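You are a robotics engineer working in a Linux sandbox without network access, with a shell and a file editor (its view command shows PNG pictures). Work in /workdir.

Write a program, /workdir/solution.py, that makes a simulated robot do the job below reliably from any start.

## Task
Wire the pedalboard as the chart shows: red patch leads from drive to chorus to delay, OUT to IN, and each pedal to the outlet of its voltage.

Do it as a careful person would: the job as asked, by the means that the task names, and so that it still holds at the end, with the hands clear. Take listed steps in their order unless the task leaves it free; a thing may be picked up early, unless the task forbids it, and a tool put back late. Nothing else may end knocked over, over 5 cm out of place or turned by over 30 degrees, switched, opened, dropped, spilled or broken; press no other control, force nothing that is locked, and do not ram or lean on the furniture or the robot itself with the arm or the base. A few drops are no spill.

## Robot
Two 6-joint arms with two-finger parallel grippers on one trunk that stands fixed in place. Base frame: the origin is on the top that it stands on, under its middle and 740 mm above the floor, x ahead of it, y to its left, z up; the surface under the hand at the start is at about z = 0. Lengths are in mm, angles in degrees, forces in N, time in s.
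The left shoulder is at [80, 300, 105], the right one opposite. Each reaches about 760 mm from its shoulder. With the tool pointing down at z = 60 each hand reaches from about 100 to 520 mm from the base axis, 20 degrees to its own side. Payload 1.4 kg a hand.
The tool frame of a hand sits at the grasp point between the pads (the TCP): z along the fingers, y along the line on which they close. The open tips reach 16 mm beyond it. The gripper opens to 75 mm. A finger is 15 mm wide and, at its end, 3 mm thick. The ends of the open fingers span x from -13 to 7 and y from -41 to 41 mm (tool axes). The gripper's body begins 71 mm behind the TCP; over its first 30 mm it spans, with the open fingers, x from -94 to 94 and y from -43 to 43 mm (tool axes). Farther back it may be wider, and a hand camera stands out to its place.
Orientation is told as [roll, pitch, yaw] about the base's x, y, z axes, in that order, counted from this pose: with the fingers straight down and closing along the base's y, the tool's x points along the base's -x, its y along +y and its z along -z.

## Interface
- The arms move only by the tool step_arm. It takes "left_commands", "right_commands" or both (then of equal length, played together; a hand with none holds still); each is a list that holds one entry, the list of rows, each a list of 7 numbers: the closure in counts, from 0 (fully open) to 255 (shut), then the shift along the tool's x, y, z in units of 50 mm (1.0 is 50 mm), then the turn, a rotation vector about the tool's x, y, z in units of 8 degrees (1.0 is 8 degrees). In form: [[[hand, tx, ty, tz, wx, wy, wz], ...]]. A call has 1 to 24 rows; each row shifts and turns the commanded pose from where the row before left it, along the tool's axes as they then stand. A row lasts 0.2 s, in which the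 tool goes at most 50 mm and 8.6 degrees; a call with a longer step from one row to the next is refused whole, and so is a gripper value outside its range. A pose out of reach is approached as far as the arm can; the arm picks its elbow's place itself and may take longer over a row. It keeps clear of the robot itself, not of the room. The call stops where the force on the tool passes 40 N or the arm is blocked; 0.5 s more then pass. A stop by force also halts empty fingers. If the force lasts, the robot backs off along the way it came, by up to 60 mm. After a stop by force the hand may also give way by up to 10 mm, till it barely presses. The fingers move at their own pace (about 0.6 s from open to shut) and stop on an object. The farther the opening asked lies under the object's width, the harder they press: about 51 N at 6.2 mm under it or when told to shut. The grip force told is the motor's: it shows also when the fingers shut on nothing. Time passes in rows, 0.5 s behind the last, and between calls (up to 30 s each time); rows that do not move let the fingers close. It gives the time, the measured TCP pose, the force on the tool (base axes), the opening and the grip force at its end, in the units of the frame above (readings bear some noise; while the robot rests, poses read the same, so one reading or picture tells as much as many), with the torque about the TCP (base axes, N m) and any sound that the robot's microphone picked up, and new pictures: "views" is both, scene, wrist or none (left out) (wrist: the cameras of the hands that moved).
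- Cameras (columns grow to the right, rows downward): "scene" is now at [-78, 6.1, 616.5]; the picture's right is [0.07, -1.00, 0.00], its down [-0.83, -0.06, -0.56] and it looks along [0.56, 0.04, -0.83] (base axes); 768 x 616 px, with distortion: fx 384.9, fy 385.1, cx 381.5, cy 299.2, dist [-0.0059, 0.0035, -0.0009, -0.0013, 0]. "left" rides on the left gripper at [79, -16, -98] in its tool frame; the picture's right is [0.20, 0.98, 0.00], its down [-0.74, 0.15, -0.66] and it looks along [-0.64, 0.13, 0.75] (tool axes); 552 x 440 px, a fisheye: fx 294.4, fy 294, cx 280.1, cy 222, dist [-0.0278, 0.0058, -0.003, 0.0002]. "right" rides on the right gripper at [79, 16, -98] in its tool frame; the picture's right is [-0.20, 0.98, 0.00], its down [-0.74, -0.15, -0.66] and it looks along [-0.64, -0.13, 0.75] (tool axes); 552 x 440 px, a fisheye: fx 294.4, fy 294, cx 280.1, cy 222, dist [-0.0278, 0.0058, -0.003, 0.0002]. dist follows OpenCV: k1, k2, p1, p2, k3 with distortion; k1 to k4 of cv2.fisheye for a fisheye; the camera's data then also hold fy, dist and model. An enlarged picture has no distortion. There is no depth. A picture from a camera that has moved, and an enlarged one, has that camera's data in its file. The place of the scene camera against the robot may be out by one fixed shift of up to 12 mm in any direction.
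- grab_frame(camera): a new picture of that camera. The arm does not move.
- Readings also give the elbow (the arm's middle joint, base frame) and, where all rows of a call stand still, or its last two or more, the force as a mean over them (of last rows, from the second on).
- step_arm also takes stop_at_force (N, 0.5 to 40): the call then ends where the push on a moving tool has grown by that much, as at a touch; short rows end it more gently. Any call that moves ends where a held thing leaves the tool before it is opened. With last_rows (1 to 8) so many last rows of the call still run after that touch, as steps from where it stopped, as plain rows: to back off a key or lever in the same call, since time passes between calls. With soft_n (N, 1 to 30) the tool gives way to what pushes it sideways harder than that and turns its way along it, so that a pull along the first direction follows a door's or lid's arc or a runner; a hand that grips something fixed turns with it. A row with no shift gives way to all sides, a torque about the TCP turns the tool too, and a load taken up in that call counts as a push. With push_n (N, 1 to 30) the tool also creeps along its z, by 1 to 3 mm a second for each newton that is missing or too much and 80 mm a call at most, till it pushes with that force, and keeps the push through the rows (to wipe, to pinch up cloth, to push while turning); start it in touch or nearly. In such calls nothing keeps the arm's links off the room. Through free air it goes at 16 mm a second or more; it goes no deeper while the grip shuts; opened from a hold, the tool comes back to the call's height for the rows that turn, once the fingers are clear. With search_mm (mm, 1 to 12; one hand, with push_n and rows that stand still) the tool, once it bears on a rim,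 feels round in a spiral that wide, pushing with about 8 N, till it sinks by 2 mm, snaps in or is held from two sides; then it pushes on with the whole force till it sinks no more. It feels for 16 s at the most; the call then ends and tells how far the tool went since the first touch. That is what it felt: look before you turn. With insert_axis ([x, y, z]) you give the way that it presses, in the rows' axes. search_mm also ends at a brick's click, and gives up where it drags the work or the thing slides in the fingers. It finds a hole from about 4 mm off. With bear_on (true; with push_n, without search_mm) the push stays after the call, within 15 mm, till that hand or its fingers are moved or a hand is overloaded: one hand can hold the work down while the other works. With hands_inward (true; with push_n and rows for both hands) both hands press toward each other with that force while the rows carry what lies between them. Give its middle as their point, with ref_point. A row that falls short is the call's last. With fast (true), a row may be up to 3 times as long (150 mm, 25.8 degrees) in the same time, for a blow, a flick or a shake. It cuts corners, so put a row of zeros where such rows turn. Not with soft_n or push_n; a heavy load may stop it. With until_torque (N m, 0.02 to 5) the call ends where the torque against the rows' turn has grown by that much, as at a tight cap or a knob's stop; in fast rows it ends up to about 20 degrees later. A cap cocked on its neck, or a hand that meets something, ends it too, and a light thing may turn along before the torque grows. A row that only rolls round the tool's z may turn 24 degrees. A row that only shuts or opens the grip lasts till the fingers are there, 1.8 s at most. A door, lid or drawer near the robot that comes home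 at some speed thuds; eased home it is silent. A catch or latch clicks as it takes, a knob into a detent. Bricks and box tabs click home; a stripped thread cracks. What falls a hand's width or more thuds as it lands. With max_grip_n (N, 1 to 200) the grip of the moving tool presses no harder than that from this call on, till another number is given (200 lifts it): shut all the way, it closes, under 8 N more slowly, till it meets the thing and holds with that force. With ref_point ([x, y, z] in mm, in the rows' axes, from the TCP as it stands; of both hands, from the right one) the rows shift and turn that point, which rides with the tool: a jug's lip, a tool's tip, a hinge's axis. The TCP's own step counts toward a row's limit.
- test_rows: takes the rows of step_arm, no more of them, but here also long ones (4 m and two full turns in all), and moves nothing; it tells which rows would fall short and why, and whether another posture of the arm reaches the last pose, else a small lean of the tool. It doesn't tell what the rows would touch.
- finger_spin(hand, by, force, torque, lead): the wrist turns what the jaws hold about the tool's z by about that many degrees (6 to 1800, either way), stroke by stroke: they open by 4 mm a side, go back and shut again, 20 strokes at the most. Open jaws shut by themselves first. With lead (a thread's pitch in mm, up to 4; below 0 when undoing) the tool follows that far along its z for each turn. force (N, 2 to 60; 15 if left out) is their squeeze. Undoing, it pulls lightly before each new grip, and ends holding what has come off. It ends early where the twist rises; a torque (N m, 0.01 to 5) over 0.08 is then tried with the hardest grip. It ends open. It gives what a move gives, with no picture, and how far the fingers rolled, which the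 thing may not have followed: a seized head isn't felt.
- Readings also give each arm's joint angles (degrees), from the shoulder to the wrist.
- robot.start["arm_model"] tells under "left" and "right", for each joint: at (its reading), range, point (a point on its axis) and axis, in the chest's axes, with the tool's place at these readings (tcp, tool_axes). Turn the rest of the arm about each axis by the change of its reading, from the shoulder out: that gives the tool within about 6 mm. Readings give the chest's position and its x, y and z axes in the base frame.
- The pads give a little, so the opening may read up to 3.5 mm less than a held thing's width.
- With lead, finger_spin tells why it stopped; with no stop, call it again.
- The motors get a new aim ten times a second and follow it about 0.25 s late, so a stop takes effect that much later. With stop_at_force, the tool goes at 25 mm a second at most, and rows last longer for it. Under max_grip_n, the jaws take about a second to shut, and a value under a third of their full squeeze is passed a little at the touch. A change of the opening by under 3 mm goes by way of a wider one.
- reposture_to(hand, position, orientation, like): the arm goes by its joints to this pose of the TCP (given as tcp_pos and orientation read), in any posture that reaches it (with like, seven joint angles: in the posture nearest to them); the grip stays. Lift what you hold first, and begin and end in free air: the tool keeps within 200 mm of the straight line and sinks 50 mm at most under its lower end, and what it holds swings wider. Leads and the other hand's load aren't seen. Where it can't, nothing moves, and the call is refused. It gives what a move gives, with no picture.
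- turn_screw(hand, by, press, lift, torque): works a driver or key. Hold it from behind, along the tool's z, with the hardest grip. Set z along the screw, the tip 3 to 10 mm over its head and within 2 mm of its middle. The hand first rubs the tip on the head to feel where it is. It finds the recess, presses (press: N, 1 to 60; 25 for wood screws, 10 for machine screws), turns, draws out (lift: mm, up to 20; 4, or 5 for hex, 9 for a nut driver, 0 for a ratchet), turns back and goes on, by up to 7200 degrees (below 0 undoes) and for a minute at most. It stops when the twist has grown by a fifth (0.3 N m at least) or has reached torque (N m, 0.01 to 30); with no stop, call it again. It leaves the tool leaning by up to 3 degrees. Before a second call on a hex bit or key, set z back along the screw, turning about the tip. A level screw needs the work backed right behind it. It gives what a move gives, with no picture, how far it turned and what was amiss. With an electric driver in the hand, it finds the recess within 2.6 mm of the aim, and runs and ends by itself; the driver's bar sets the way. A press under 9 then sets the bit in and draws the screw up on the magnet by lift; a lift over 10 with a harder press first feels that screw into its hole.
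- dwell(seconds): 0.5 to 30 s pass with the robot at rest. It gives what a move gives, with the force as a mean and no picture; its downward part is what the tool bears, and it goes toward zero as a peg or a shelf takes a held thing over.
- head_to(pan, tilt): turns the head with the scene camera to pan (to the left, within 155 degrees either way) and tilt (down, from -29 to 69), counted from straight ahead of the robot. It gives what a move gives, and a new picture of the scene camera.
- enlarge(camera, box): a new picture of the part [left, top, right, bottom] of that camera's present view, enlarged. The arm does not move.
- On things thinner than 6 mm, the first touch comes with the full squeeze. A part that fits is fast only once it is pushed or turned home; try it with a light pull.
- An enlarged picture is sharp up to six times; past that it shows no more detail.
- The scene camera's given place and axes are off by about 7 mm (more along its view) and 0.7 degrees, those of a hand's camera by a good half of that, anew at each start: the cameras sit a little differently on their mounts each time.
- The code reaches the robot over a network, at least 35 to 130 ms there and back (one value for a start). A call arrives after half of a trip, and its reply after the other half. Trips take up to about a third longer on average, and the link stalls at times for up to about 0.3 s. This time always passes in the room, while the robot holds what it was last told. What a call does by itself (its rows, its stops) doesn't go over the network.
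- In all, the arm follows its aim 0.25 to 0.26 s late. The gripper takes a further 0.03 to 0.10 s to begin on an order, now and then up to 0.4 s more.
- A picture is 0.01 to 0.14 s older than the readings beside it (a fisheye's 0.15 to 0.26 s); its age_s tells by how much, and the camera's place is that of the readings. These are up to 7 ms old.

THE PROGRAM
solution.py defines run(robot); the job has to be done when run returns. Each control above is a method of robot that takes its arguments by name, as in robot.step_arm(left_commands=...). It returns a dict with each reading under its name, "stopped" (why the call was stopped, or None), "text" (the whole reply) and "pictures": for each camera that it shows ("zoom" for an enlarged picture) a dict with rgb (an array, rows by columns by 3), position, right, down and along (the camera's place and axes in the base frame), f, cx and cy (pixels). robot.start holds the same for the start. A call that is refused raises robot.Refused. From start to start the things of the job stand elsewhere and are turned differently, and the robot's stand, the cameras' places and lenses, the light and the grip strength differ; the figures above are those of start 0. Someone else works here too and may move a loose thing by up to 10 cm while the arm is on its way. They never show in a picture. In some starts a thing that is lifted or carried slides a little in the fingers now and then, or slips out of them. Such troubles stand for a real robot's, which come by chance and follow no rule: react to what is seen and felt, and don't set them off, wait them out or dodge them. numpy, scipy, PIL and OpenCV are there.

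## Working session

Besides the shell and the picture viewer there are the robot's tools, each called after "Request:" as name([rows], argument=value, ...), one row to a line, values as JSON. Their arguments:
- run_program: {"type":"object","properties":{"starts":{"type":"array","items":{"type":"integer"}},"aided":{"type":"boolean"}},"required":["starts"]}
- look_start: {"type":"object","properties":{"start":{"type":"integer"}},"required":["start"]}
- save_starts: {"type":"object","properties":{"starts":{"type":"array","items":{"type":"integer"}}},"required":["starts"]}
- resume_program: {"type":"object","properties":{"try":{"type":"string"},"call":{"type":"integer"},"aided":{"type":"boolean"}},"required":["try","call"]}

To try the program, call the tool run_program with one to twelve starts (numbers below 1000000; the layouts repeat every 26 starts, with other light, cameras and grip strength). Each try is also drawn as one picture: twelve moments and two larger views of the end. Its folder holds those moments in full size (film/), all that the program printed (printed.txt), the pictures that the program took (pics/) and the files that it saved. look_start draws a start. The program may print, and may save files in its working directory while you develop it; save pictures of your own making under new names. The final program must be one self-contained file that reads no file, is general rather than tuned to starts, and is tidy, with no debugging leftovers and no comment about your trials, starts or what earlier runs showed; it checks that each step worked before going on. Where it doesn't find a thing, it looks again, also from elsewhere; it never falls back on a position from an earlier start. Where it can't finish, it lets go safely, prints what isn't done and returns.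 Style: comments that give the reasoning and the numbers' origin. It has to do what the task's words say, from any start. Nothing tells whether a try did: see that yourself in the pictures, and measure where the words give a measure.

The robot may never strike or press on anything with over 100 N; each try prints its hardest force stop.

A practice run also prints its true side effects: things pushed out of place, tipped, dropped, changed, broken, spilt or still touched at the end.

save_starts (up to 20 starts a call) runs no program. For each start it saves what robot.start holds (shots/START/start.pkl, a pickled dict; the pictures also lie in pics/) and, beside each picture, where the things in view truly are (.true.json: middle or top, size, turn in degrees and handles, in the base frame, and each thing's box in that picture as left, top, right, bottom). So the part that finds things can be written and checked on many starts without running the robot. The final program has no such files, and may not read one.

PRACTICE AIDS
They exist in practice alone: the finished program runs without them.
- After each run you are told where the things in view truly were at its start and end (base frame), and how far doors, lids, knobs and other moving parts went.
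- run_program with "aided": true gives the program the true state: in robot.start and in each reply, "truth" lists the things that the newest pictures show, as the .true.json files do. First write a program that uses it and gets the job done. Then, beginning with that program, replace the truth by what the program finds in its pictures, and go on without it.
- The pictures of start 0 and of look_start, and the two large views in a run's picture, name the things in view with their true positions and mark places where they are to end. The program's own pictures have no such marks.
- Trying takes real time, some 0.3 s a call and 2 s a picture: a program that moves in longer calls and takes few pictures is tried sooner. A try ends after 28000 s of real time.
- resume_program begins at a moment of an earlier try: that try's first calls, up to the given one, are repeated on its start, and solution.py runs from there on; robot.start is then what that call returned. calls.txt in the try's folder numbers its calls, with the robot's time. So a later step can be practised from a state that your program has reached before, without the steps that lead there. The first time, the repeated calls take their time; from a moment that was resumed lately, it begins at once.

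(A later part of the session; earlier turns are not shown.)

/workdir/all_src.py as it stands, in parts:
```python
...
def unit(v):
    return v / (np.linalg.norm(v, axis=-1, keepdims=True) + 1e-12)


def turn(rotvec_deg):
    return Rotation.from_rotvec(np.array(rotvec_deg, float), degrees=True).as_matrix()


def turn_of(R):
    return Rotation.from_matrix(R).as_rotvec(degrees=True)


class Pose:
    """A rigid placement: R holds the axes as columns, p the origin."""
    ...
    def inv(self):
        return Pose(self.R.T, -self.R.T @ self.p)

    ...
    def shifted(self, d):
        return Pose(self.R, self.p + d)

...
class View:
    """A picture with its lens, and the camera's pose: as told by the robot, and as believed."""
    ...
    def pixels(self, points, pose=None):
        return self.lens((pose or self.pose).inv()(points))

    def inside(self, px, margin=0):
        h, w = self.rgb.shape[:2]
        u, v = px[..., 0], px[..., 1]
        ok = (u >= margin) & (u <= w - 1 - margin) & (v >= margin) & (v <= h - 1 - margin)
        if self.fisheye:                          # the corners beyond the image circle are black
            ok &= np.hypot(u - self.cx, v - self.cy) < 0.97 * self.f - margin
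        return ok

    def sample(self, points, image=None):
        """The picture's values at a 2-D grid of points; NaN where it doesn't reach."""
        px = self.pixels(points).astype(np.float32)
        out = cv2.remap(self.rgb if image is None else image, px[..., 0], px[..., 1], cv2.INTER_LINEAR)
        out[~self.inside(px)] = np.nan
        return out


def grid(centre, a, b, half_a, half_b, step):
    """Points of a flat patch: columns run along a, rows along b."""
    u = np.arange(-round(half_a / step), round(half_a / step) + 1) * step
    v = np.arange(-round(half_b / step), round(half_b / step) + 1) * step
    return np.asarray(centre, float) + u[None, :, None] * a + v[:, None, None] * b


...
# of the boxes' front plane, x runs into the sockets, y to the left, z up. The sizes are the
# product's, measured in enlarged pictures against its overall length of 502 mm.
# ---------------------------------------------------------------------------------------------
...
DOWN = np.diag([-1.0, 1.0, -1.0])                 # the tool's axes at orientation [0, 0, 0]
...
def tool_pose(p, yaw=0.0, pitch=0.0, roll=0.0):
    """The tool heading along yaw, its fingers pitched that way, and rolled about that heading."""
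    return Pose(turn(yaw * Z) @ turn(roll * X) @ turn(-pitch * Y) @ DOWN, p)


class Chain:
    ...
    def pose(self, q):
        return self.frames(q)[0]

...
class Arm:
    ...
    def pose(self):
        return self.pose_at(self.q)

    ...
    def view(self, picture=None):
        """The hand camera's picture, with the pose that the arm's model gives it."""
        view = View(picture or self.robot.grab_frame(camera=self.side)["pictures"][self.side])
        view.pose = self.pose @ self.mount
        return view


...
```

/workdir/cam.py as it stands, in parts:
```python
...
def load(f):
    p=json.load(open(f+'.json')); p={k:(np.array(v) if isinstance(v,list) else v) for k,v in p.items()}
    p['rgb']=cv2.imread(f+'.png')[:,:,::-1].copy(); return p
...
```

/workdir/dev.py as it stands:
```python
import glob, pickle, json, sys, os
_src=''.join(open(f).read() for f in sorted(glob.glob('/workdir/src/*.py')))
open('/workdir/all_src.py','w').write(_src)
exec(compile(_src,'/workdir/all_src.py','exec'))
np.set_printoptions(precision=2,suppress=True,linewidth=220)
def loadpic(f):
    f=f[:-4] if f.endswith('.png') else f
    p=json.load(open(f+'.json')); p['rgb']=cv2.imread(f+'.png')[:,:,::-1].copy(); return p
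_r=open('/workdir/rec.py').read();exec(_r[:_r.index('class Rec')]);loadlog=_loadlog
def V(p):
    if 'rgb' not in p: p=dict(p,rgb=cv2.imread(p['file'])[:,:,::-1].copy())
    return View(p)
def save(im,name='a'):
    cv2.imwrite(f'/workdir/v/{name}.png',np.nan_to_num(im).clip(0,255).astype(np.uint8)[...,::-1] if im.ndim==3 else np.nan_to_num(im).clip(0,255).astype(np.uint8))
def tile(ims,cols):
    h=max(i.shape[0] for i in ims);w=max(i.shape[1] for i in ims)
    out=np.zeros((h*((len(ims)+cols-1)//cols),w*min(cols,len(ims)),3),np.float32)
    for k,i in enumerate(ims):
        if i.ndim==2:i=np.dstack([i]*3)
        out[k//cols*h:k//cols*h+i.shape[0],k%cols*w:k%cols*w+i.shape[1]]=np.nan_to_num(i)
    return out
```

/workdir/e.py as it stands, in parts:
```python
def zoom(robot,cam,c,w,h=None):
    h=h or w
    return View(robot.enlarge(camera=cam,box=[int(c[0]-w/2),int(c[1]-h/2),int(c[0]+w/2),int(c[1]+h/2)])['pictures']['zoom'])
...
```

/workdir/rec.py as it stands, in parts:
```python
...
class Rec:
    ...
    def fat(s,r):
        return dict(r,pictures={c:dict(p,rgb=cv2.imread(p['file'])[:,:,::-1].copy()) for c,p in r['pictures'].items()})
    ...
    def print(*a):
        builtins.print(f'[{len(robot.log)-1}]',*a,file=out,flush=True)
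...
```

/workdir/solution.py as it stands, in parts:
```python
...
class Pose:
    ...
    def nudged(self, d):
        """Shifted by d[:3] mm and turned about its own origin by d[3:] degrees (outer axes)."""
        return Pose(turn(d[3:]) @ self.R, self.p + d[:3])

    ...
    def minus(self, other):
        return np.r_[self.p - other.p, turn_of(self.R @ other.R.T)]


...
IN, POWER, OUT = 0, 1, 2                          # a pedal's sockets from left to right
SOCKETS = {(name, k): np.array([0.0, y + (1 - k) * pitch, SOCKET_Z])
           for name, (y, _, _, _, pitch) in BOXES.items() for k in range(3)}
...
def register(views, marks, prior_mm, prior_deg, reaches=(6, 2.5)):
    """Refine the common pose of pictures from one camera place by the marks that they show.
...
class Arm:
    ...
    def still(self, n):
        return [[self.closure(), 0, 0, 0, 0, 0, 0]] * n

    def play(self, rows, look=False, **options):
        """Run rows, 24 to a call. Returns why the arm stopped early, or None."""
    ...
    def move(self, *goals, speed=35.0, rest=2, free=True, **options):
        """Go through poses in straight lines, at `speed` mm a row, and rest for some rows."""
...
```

View /workdir/v/a.png

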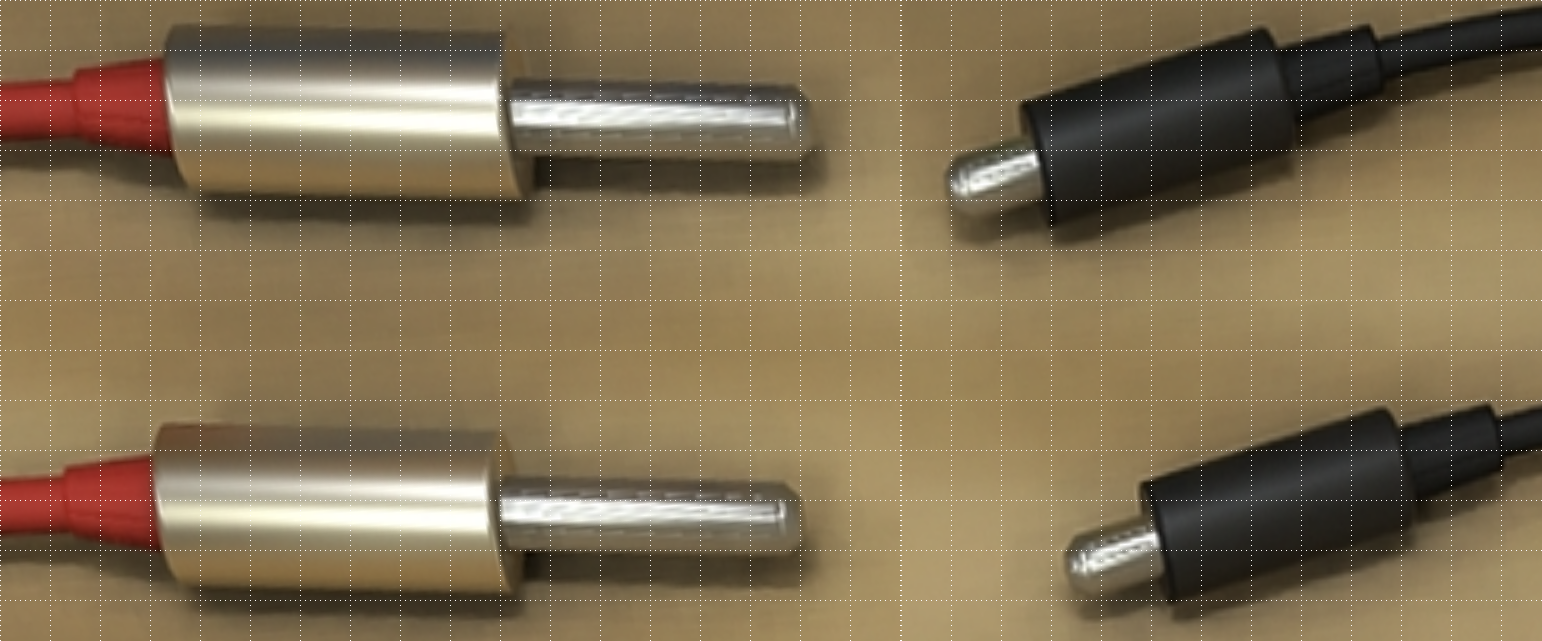

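```bash
cd /workdir
cat > t2.py <<'EOF'
from dev import *
ims=[]
for s in (8,22,19,9,0,4):
    d=pickle.load(open(f'shots/{s}/start.pkl','rb')); v=View(d['pictures']['scene'])
    im=v.sample(grid((350,0,0),-Y,-X,900,500,3.33))
    im[15::30,::5]=255; im[::5,::30]=255; im[:,270]=(255,0,0)
    im=np.nan_to_num(im).copy(); cv2.putText(im,str(s),(10,30),0,1,(255,255,0),2); ims.append(im)
save(tile(ims,3))
EOF
python3 t2.py
```

```text
(no output)
```

View /workdir/v/a.png

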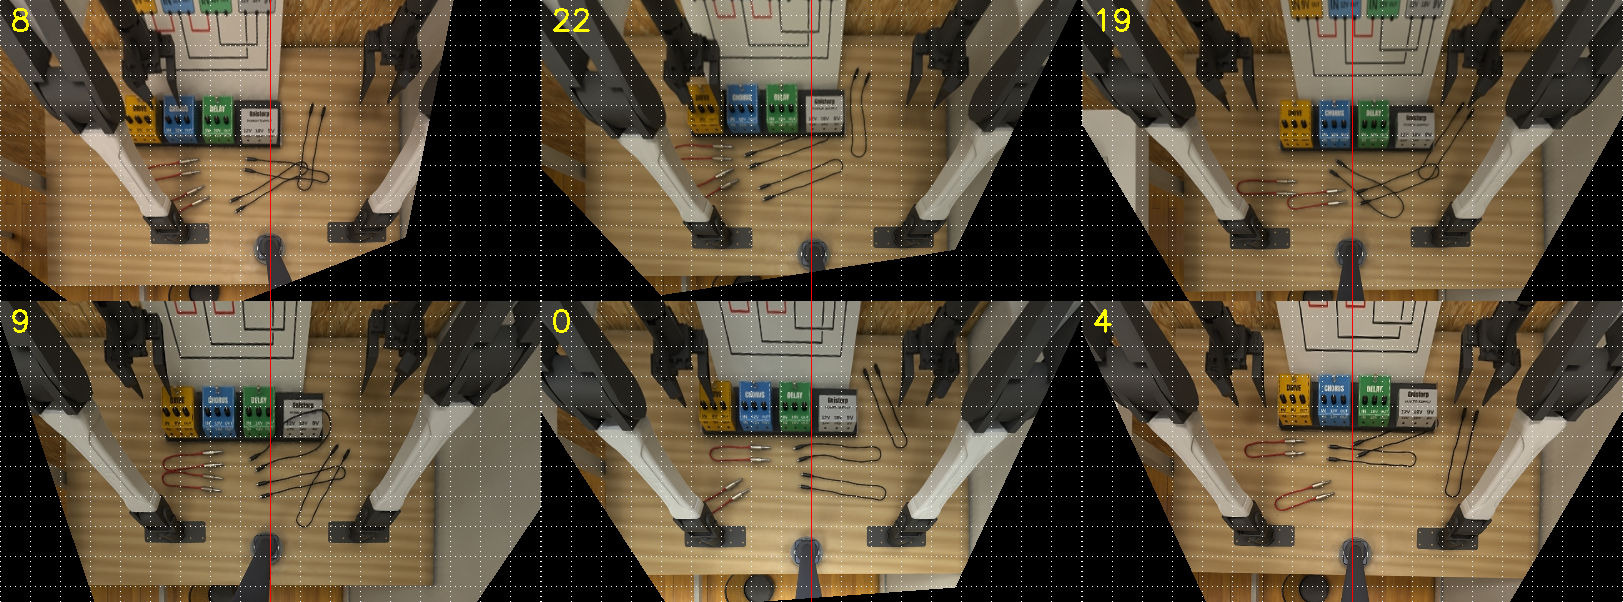

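```bash
cd /workdir
cat > t2.py <<'EOF'
from dev import *
def tips(v,gap,guess):
    # v.pose in tool frame
    out=[]
    for side in (-1,1):
        c=guess+[0,side*(gap/2+1.5),0]
        up=unit(np.cross(Y,unit(c-v.pose.p)));up*=np.sign(up[2])
        G=grid(c,Y,up,12,12,0.1); im=v.sample(G).max(-1)
        dark=np.percentile(im[:30],5); bright=np.median(im[-40:])
        m=(im<(dark+bright)/2).astype(np.uint8)
        n,lab=cv2.connectedComponents(m); k=np.bincount(lab[0][lab[0]>0]).argmax() if m[0].any() else 0
        r,cc=np.nonzero(lab==k); top=r.max(); sel=(r>top-12)&(r<top-4)
        out.append(G[top,int(round(cc[sel].mean()))])
    return np.array(out)
res={'left':[],'right':[]}
for s in range(29):
    d=pickle.load(open(f'shots/{s}/start.pkl','rb'))
    for h in res:
        v=View(d['pictures'][h]); T=Pose(Rotation.from_euler('xyz',d[h+'_orientation'],degrees=True).as_matrix()@DOWN,d[h+'_tcp_pos'])
        v.pose=T.inv()@v.told
        t=tips(v,75,np.array([0,0,16.])); k=78/np.linalg.norm(t[0]-t[1]); t=v.pose.p+(t-v.pose.p)*k
        res[h].append(np.r_[t.mean(0),(t[1]-t[0])[[0,2]],v.pose.p])
for h in res:
    a=np.array(res[h]); ok=abs(a[:,3:5]).max(1)<2; print(h,ok.sum(),np.median(a[ok],0),a[ok].std(0))
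print(np.array(res['right'])[:12])
EOF
python3 t2.py
```

```text
left 12 [  4.79  -1.99  15.62  -0.24  -0.17  78.66 -15.74 -98.78] [3.36 2.69 4.14 0.63 0.44 0.55 0.77 0.37]
right 20 [  7.24  -0.71  16.54  -0.04  -0.03  78.91  16.18 -97.03] [4.89 2.3  5.17 0.63 0.44 0.46 0.34 0.2 ]
[[ 10.3   -3.74  14.6    0.08   0.05  79.03  15.91 -97.  ]
 [  5.4   -0.05  17.22  -0.65  -0.45  78.67  15.92 -96.75]
 [ 10.37  -0.37  12.55   7.74   5.43  79.16  16.91 -96.73]
 [ 13.13   5.88  12.09   4.1    2.83  78.13  16.29 -97.09]
 [ 10.85  -0.06  16.9   -3.46  -2.42  79.23  16.68 -97.36]
 [  5.59  -1.45  18.01   0.     0.    79.3   16.28 -96.74]
 [  0.91  -0.65  24.34   0.51   0.36  79.56  16.55 -96.96]
 [  7.3    1.19  16.87  -0.08  -0.06  78.99  16.35 -97.47]
 [  2.54   0.76  21.02  -0.25  -0.17  78.05  15.88 -96.73]
 [  6.97  -1.99  15.63   0.32   0.22  78.38  15.48 -97.06]
 [  2.43   0.74  19.41   0.33   0.23  78.14  16.55 -97.15]
 [ 13.76  -1.9   14.32   1.45   1.02  79.19  16.16 -96.99]]
```

```bash
cd /workdir; cat > src/40_plug.py <<'EOF'
# ---------------------------------------------------------------------------------------------
# Plugs as the hand cameras see them. A plug's pose has its origin at the tip, and x pointing
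# the way it goes in. Sizes in mm, measured in enlarged pictures.
# ---------------------------------------------------------------------------------------------
class Kind:
    def __init__(self, name, pin, pin_radius, body, radius, boot_radii, cable_radius):
        self.name, self.pin, self.body, self.radius, self.cable_radius = name, pin, body, radius, cable_radius
        self.back, self.length = pin + body, pin + body + 10.0
        self.boot_radii = boot_radii
        # radius against distance from the tip: chamfered pin, body, rubber boot
        self.profile = np.array([(0, pin_radius - 1.3), (1.8, pin_radius), (pin, pin_radius), (pin + 0.2, radius),
                                 (self.back - 0.3, radius), (self.back, boot_radii[0]),
                                 (self.length, boot_radii[1]), (self.length + 0.1, cable_radius)])

    def radius_at(self, s):
        return np.interp(s, *self.profile.T, left=0)


PATCH = Kind("patch", 30.0, 3.1, 34.0, 6.85, (4.1, 2.9), 2.3)
BARREL = Kind("power", 10.0, 2.7, 26.0, 5.4, (3.3, 2.4), 1.7)
CORNER = np.array([6.0, 0.0, 16.0])               # between the fingertips' corners on the camera's side (tool axes)


def plug_pose(tip, yaw, rise=0.0):
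    return Pose(turn(yaw * Z) @ turn(-rise * Y), tip)


def heading(v):
    return np.degrees(np.arctan2(v[1], v[0]))


def outline(kind, eye):
    """The plug's edges as seen from `eye` (in the plug's axes): points, tangents, and weights."""
    u = unit(eye * [0, 1, 1])
    v = np.cross(X, u)
    ring = lambda a: np.cos(a) * u + np.sin(a) * v
    edges = []
    for (s0, r0), (s1, r1) in zip(kind.profile, kind.profile[1:]):
        for s in np.arange(s0 + 0.8, s1, 2.0):    # the flanks
            r = r0 + (r1 - r0) * (s - s0) / (s1 - s0)
            for side in (-1, 1):
                edges.append((*(r * ring(side * np.arccos(r / (eye @ u))) - s * X), *X, 0.6))
    behind = eye[0] < -kind.length
    for k, arc, weight in ((1, 0, 1.2), (3, 0, 1.0), (4, np.pi, 1.0), (5, 0, 0.7), (6, 0, 0.5)):
        s, r = kind.profile[k]                    # the rims: of each the half that shows as an edge
        for a in arc + (0 if behind else np.pi) + np.linspace(-1.3, 1.3, 13):
            edges.append((*(r * ring(a) - s * X), *ring(a + np.pi / 2), weight))
    edges = np.array(edges)
    ray = edges[:, None, :3] + unit(eye - edges[:, :3])[:, None] * np.arange(0.5, 40, 0.5)[:, None]
    shows = (np.linalg.norm(ray[..., 1:], axis=-1) > kind.radius_at(-ray[..., 0]) - 0.15).all(1)
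    return edges[shows, :3], edges[shows, 3:6], edges[shows, 6]


def behind_fingers(points, eye, gap):
    """Which points (tool axes) the fingers hide: each is a wedge that widens away from its tip."""
    ray = points[:, None] + unit(eye - points)[:, None] * np.arange(1, 70, 1.0)[:, None]
    x, y, up = ray[..., 0], np.abs(ray[..., 1]) - gap / 2, CORNER[2] - ray[..., 2]
    return ((up > 0) & (y > 0) & (y < 3 + 0.4 * up) & (x < CORNER[0] + 0.3 * up) & (x > -1 - 0.75 * up)).any(1)


def edge_maps(rgb, px_per_mm):
    """Strength of edges in eight directions, from 0 to 1; brightness and its changes count little."""
    image = cv2.GaussianBlur(np.log(rgb + 12), (0, 0), max(0.8, 0.12 * px_per_mm))
    gx, gy = (cv2.Sobel(image, cv2.CV_32F, *d) * px_per_mm / 8 for d in ((1, 0), (0, 1)))
    xx, yy, xy = (gx * gx).mean(-1), (gy * gy).mean(-1), (gx * gy).mean(-1)
    maps = []
    for a in np.arange(8) * np.pi / 8:
        c, s = np.cos(a), np.sin(a)
        across = np.sqrt(np.maximum(xx * c * c + 2 * xy * c * s + yy * s * s, 0))
        along = np.sqrt(np.maximum(xx * s * s - 2 * xy * c * s + yy * c * c, 0))
        g = np.maximum(across - along, 0)
        maps.append(g / (g + 0.3))
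    return np.array(maps, np.float32)


def fit_plug(view, kind, guess, sigma, tool, gap):
    """The plug's pose that lays its outline on the picture's edges, searched around a guess.
    sigma: the guess's spread along the plug's x, y, z (mm) and in rise and heading (degrees).
    Returns the pose and the mean edge strength along the outline."""
    px_per_mm = view.f / np.linalg.norm(guess.p - view.pose.p)
    sharp = edge_maps(view.rgb, px_per_mm)
    widened = {mm: np.array([cv2.GaussianBlur(cv2.dilate(m, np.ones((2 * round(mm * px_per_mm / 2) + 1,) * 2)),
                                              (0, 0), mm * px_per_mm / 2) for m in sharp]) for mm in (1.0, 0.4)}
    pivot = -(kind.pin + kind.body / 2) * X
    rng, sigma = np.random.default_rng(0), np.array(sigma, float)

    def placed(d):
        R = turn(np.c_[np.zeros(len(d)), -d[:, 3], d[:, 4]])
        return guess.R @ R, guess(pivot + d[:, :3] - R @ pivot)

    def search(mean, cov, maps, count, rounds):
        R, p = placed(mean[None])
        pose = Pose(R[0], p[0])
        points, tangents, weight = outline(kind, pose.inv()(view.pose.p))
        weight = weight * ~behind_fingers((tool.inv() @ pose)(points), tool.inv()(view.pose.p), gap)
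        way = view.pixels(pose(points + 0.1 * tangents)) - view.pixels(pose(points))
        bins = np.rint(np.arctan2(way[:, 0], -way[:, 1]) / (np.pi / 8)).astype(int) % 8
        for _ in range(rounds):
            d = rng.multivariate_normal(mean, cov, count)
            R, p = placed(d)
            px = view.pixels(points @ R.transpose(0, 2, 1) + p[:, None])
            ok = view.inside(px)
            u, v = np.moveaxis(np.rint(px * ok[..., None]).astype(int), -1, 0)
            strength = (maps[bins, v, u] * ok) @ weight / max(weight.sum(), 1)
            score = strength - 0.004 * ((d / sigma) ** 2).sum(1)
            order = np.argsort(-score)[:25]
            mean, cov = d[order].mean(0), 1.5 * np.cov(d[order].T) + np.diag((0.015 * sigma) ** 2)
        return score[order[0]], strength[order[0]], mean, cov

    results = []
    for slide in (0, -1, 1, -2, 2):               # rims can be taken for one another, so start at several places
        mean, cov = slide * 0.8 * sigma * [1, 0, 0, 0, 0], np.diag((sigma * [0.5, 1, 1, 1, 1]) ** 2)
        for maps, count, rounds in ((widened[1.0], 700, 3), (widened[0.4], 300, 3), (sharp, 200, 5)):
            score, strength, mean, cov = search(mean, cov, maps, count, rounds)
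        results.append((score, strength, mean))
    _, strength, mean = max(results, key=lambda r: r[0])
    R, p = placed(mean[None])
    return Pose(R[0], p[0]), strength


def fingertip_shift(view, gap):
    """How far the fingertips show from where they should be, in a picture whose pose is in tool
    axes; their known distance gives the depth. None if they aren't seen against a plain ground."""
    tips = []
    for side in (-1, 1):
        centre = CORNER + side * (gap / 2 + 1.5) * Y      # a tip is 3 mm thick
        out = unit(np.cross(Y, centre - view.pose.p))
        points = grid(centre, Y, out * np.sign(out[2]), 11, 11, 0.1)
        image = np.nan_to_num(view.sample(points).max(-1))
        dark = image < (np.percentile(image[:30], 5) + np.median(image[-80:])) / 2
        labels = cv2.connectedComponents(dark.astype(np.uint8))[1]
        if not dark[0].any():
            return None
        rows, cols = np.nonzero(labels == np.bincount(labels[0][dark[0]]).argmax())
        end = cols[(rows > rows.max() - 12) & (rows < rows.max() - 4)]
        if rows.max() > len(image) - 5 or not len(end) or np.ptp(end) > 45:
            return None
        tips.append(points[rows.max(), 0] + 0.1 * end.mean() * Y)
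    span = tips[1] - tips[0]
    shift = view.pose.p + (np.mean(tips, 0) - view.pose.p) * (gap + 3) / np.linalg.norm(span) - CORNER
    return shift if np.hypot(span[0], span[2]) < 2 and np.linalg.norm(shift) < 14 else None


EOF
cat >> dev.py <<'EOF'
def toolpose(r,h): return Pose(Rotation.from_euler('xyz',r[h+'_orientation'],degrees=True).as_matrix()@DOWN,r[h+'_tcp_pos'])
def draw_plug(v,kind,pose,tool=None,gap=0,col=(0,255,0),im=None):
    im=v.rgb.copy() if im is None else im
    pts,_,_=outline(kind,pose.inv()(v.pose.p))
    hid=behind_fingers((tool.inv()@pose)(pts),tool.inv()(v.pose.p),gap) if tool is not None else np.zeros(len(pts),bool)
    for p,hh in zip(v.pixels(pose(pts)),hid): cv2.circle(im,tuple(int(round(x)) for x in p),1,(0,0,255) if hh else col,-1)
    return im
EOF
cat > t2.py <<'EOF'
from dev import *
import time
log=loadlog('006')
r=log[22][2]; M=toolpose(r,'left').inv()@V(r['pictures']['left']).told; print(M.p)
zs=[V(r['pictures']['zoom']) for n,k,r in log if n=='enlarge' and k['camera']=='left']
zs[0].pose=M; sh=fingertip_shift(zs[0],34.1); print(sh)
M=M.shifted(-sh)
ims=[]
for z in zs[2:7]:
    z.pose=M
    T=tool_pose([0,0,0],0,20); T=T.shifted(-T(CORNER))
    g=T.inv()@plug_pose([47+5,0,7],0)
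    t=time.time();p,st=fit_plug(z,PATCH,g,[4,.7,2,5,1],Pose(),12.7)
    print(round(st,2),(g.inv()@p)(-47*X)+47*X,turn_of((g.inv()@p).R),(g.inv()@p).p,time.time()-t)
    ims.append(draw_plug(z,PATCH,p,Pose(),12.7)[60:,100:450])
save(tile(ims,5))
EOF
python3 t2.py
```

```text
[ 78.43 -15.79 -98.73]
[-1.72 -1.13  1.4 ]
0.59 [-4.88 -0.1  -0.92] [-0.    0.47  0.57] [-4.88  0.37 -1.3 ] 0.34392666816711426
0.58 [-4.14  0.02 -1.45] [-0.    0.22  0.48] [-4.14  0.42 -1.63] 0.3023991584777832
0.67 [-4.76 -0.04 -1.07] [-0.    0.41 -0.06] [-4.77 -0.08 -1.41] 0.3029763698577881
0.7 [-4.57 -0.03 -1.2 ] [ 0.    0.24 -0.05] [-4.57 -0.07 -1.4 ] 0.2911982536315918
0.61 [-4.63 -0.02 -1.19] [-0.    0.55  0.12] [-4.64  0.08 -1.63] 0.27368712425231934
```

View /workdir/v/a.png

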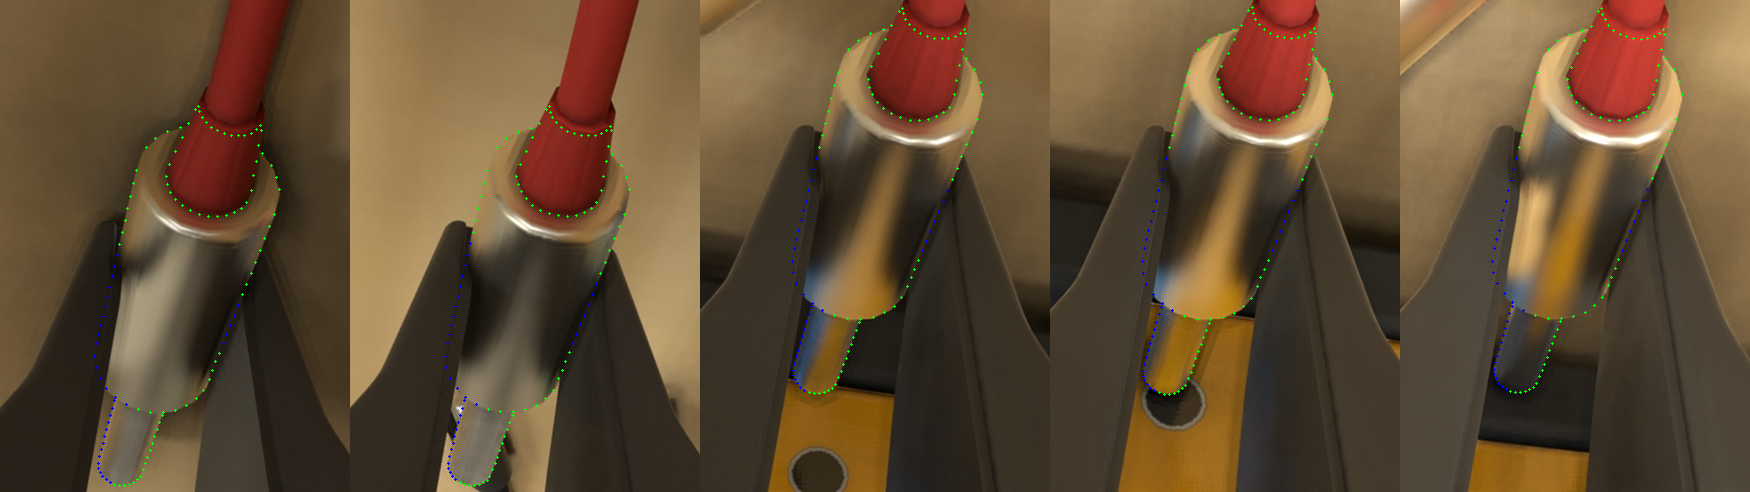

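```bash
cd /workdir; sed -i 's/(4.1, 2.9), 2.3)/(4.1, 3.15), 2.3)/' src/40_plug.py; cp e0.py e.py; cat >> e.py <<'EOF'
    log=robot.log
    r=log[22][2]; M=Pose(Rotation.from_euler('xyz',r['left_orientation'],degrees=True).as_matrix()@DOWN,r['left_tcp_pos']).inv()@View(robot.fat(r)['pictures']['left']).told
    zs=[View(robot.fat(r)['pictures']['zoom']) for n,k,r in log if n=='enlarge' and k['camera']=='left']
    zs[0].pose=M; L.mount=M.shifted(-fingertip_shift(zs[0],34.1))
    T=tool_pose([0,0,0],0,20); T=T.shifted(-T(CORNER)); held=T.inv()@plug_pose([47,0,6],0)
    zs[-1].pose=L.mount; held,st=fit_plug(zs[-1],PATCH,held,[4,.7,2,5,1],Pose(),12.7)
    S=SOCKETS['drive',OUT]
    def see(tag=''):
        v=L.view(L.reply['pictures']['left']); f=register([v],marks,5,2)
        seen=v.pose@L.mount.inv()@held; res=seen.minus(L.pose@held)
        extra=[l for l in L.reply['text'].split('\n') if not l.startswith(('right','chest','head','left_','left j'))]
        print(tag,len(f),'tip',seen.minus(Pose(p=S)),'res',res,'F',L.force,L.gap,extra)
        return res
    def to(d,res,**k):
        L.move(Pose(p=S+d).nudged(-res)@held.inv(),**{**dict(speed=4,rest=3,look=True),**k})
    res=see()
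    for off in ([0,0],[0,1.5],[0,-1.5],[1.5,0],[0,3],[-3,0],[0,0]):
        to(np.r_[-14,off],res,look=False,rest=0)
        to(np.r_[-4,off],res); res=see(f'pre {off}')
        to(np.r_[7,off],res,free=False); see('   in')
    for x in (15,23,30,34,38,42,46):
        to([x,0,0],res,free=False); see(f'push {x}')
    zoom(robot,'left',(277,200),120)
    to([30,0,0],res,free=False); see(f'relax')
    to([27,0,0],res,free=False); see(f'pull')
    L.opening=22; L.play(L.still(4),look=True); see('open')
    zoom(robot,'left',(277,200),120)
    L.move(L.pose.shifted([-10,0,50]),speed=15,look=True)
    zoom(robot,'left',(277,150),160)
RESUME=('005',24)
EOF
cat src/*.py e.py rec.py > solution.py
```

```text
(no output)
```

Request:
resume_program(try="runs/005_start0", call=24)

```text
start 0: the program ran to its end; ended at 104 s after 35 calls; force stops 0; side effects: none; picture: runs/007_start0/film.png
truly, at the start (base frame, mm): red patch lead middle [158.0, 316.0, 3.0]; patch plug middle [229.0, 239.0, 7.0], turned -14.0 degrees; patch plug middle [195.0, 218.0, 7.0], turned -22.0 degrees; red patch lead middle [331.0, 256.0, 3.0]; patch plug middle [349.0, 153.0, 7.0], turned -47.0 degrees; patch plug middle [309.0, 154.0, 7.0], turned -55.0 degrees; black power lead middle [218.0, -146.0, 2.0]; black power plug middle [221.0, 5.0, 6.0], turned -1.0 degrees; black power plug middle [261.0, -1.0, 6.0], turned 2.0 degrees; black power lead middle [339.0, -130.0, 2.0]; black power plug middle [314.0, 11.0, 6.0], turned 24.0 degrees; black power plug middle [352.0, 23.0, 6.0], turned 24.0 degrees; black power lead middle [467.0, -275.0, 2.0]; black power plug middle [597.0, -199.0, 6.0], turned -60.0 degrees; black power plug middle [612.0, -236.0,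 6.0], turned -56.0 degrees; pedalboard middle [458.0, 83.0, 40.0], turned -90.0 degrees
truly, at the end (base frame, mm): red patch lead middle [158.0, 316.0, 3.0]; patch plug middle [229.0, 239.0, 7.0], turned 24.0 degrees; patch plug middle [195.0, 218.0, 7.0], turned -1.0 degrees; red patch lead middle [250.0, 256.0, 10.0]; patch plug middle [340.0, 215.0, 7.0], turned -123.0 degrees; patch plug middle [351.0, 244.0, 8.0], turned -106.0 degrees; black power lead middle [218.0, -146.0, 2.0]; black power plug middle [221.0, 5.0, 6.0], turned -1.0 degrees; black power plug middle [261.0, -1.0, 6.0], turned 2.0 degrees; black power lead middle [339.0, -130.0, 2.0]; black power plug middle [314.0, 11.0, 6.0], turned 24.0 degrees; black power plug middle [352.0, 23.0, 6.0], turned 24.0 degrees; black power lead middle [467.0, -275.0, 2.0]; black power plug middle [597.0, -199.0, 6.0], turned -60.0 degrees; black power plug middle [612.0, -236.0, 6.0], turned -56.0 degrees; pedalboard middle [458.0, 83.0, 40.0], turned -90.0 degrees
```

```bash
cd /workdir; grep tip runs/007*/out.txt; python3 -c "
from dev import *
log=loadlog('007')
z=[V(r['pictures']['zoom']).rgb for n,k,r in log[25:] if n=='enlarge' and k['camera']=='left']
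save(tile(z,3))
"
```

```text
[24]  12 tip [-18.52  -3.35  -5.84  -0.1    0.86  -0.56] res [ 1.31 -2.58 -0.41 -0.23 -0.06 -0.19] F [-5.8 -0.3 -1. ] 12.7 ['t: 33.3']
[26] pre [0, 0] 11 tip [-7.2  -1.16 -2.87  0.06  0.68 -0.05] res [ 0.99 -2.58 -0.54 -0.34 -0.04 -0.17] F [-5.9 -0.2 -2.4] 12.3 ['t: 40.0']
[27]    in 9 tip [-0.48 -0.41 -5.1   0.23  1.9  -0.26] res [ 0.82 -2.81 -0.71 -0.37  0.09 -0.24] F [-8.  -0.1 -2.4] 12.3 ['t: 42.1']
[29] pre [0, 1.5] 10 tip [-4.51 -0.23  0.45 -0.01  0.26 -0.06] res [ 1.09 -2.41 -0.57 -0.33 -0.06 -0.25] F [-6.   0.1 -1.3] 12.3 ['t: 45.5']
[30]    in 9 tip [ 1.72  0.05 -0.51  0.15  1.09 -0.2 ] res [ 0.97 -2.72 -0.58 -0.35 -0.02 -0.26] F [-7.3  0.  -0.1] 12.3 ['t: 47.5']
[32] pre [0, -1.5] 10 tip [-5.1  -0.3  -2.47  0.08  0.37 -0.27] res [ 1.   -3.26 -0.78 -0.52  0.06 -0.27] F [-5.4  0.9 -2.2] 12.3 ['t: 51.0']
[33]    in 10 tip [-0.43 -0.1  -6.13  0.27  1.63 -0.36] res [ 1.   -3.02 -0.77 -0.33  0.13 -0.25] F [-6.9 -0.3 -1.1] 12.3 ['t: 53.1']
[35] pre [1.5, 0] 10 tip [-4.31  1.96 -1.02  0.14  0.27  0.2 ] res [ 1.01 -3.01 -0.73 -0.46 -0.05 -0.3 ] F [-5.2 -0.1 -1.6] 12.3 ['t: 56.4']
[36]    in 9 tip [ 0.24  1.11 -1.96 -0.04  1.54 -0.19] res [ 0.98 -2.73 -0.62 -0.35  0.04 -0.18] F [-8.2 -0.2 -0.6] 12.3 ['t: 58.4']
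[38] pre [0, 3] 10 tip [-4.93  0.14  1.54  0.26  0.33  0.02] res [ 1.   -2.49 -0.38 -0.34 -0.09 -0.18] F [-5.8 -0.8 -2. ] 12.3 ['t: 61.6']
[39]    in 11 tip [ 5.26  0.27  0.59  0.38  0.63 -0.06] res [ 0.99 -2.74 -0.8  -0.32  0.12 -0.19] F [-7.1 -0.5 -2.9] 12.3 ['t: 63.6']
[41] pre [-3, 0] 11 tip [-5.06 -3.73 -1.2  -0.07  0.16 -0.12] res [ 1.3  -2.84 -0.47 -0.39  0.03 -0.22] F [-5.2  0.3 -1.8] 12.3 ['t: 66.9']
[42]    in 11 tip [-0.4  -3.28 -4.54  0.05  1.43 -0.55] res [ 0.83 -2.86 -0.7  -0.36 -0.07 -0.17] F [-6.5 -0.6 -2.7] 12.3 ['t: 69.0']
[44] pre [0, 0] 10 tip [-4.01 -0.2  -0.69 -0.11 -0.01 -0.26] res [ 0.83 -3.06 -0.56 -0.53 -0.02 -0.29] F [-4.5  0.1 -1.4] 12.3 ['t: 72.3']
[45]    in 9 tip [ 0.71  0.11 -1.52  0.25  1.18 -0.14] res [ 0.89 -3.39 -0.49 -0.54 -0.03 -0.3 ] F [-7.  -0.2 -0.8] 12.3 ['t: 74.3']
[46] push 15 10 tip [ 0.94  0.14 -1.69  0.03  2.61 -0.33] res [ 0.69 -2.93 -0.56 -0.47  0.12 -0.27] F [-8.6  0.5  2.3] 12.3 ['t: 76.4']
[47] push 23 10 tip [ 1.02  0.19 -1.78  0.51  4.17 -0.67] res [ 0.44 -3.51 -0.67 -0.47  0.18 -0.26] F [-11.4  -0.6   3.1] 12.3 ['t: 78.9']
[48] push 30 11 tip [ 1.12  0.24 -1.97  0.68  5.48 -0.73] res [ 0.4  -3.28 -0.66 -0.49  0.09 -0.25] F [-12.9  -0.7   4.6] 12.3 ['t: 81.7']
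[49] push 34 11 tip [ 1.1   0.31 -2.2   0.55  6.21 -0.79] res [ 0.26 -3.31 -0.68 -0.43  0.13 -0.25] F [-12.9  -2.    6.1] 12.3 ['t: 84.6']
[50] push 38 11 tip [ 1.13  0.35 -2.53  0.62  7.07 -0.89] res [ 0.08 -3.54 -0.54 -0.46 -0.   -0.26] F [-13.8   0.1   6.3] 12.3 ['t: 87.8']
[51] push 42 11 tip [ 1.09  0.37 -2.86  0.47  7.97 -0.86] res [-0.03 -3.54 -0.67 -0.51  0.1  -0.29] F [-12.9  -1.3   7.3] 12.3 ['t: 91.1']
[52] push 46 11 tip [ 1.11  0.4  -3.19  0.46  8.55 -0.93] res [-0.03 -3.38 -0.45 -0.43  0.09 -0.22] F [-14.3  -1.3   8. ] 12.3 ['t: 94.6']
[54] relax 10 tip [ -0.33   2.25 -16.17   0.35   7.46  -0.06] res [ 0.73 -3.29 -1.52 -0.48  0.26 -0.37] F [ 1.4 -2.5  1.2] 12.3 ['t: 97.4']
[55] pull 9 tip [ -0.32   2.26 -16.68   0.44   6.91  -0.13] res [ 0.88 -1.74 -1.41 -0.5   0.22  0.02] F [ 2.4 -0.8  0.9] 12.3 ['t: 100.1']
[56] open 9 tip [19.99  0.5  -9.2   0.16  2.01  0.08] res [ 1.14 -1.81 -1.44 -0.43  0.12 -0.  ] F [ 4.6 -0.9 -0.5] 22.9 ['t: 101.9']
```

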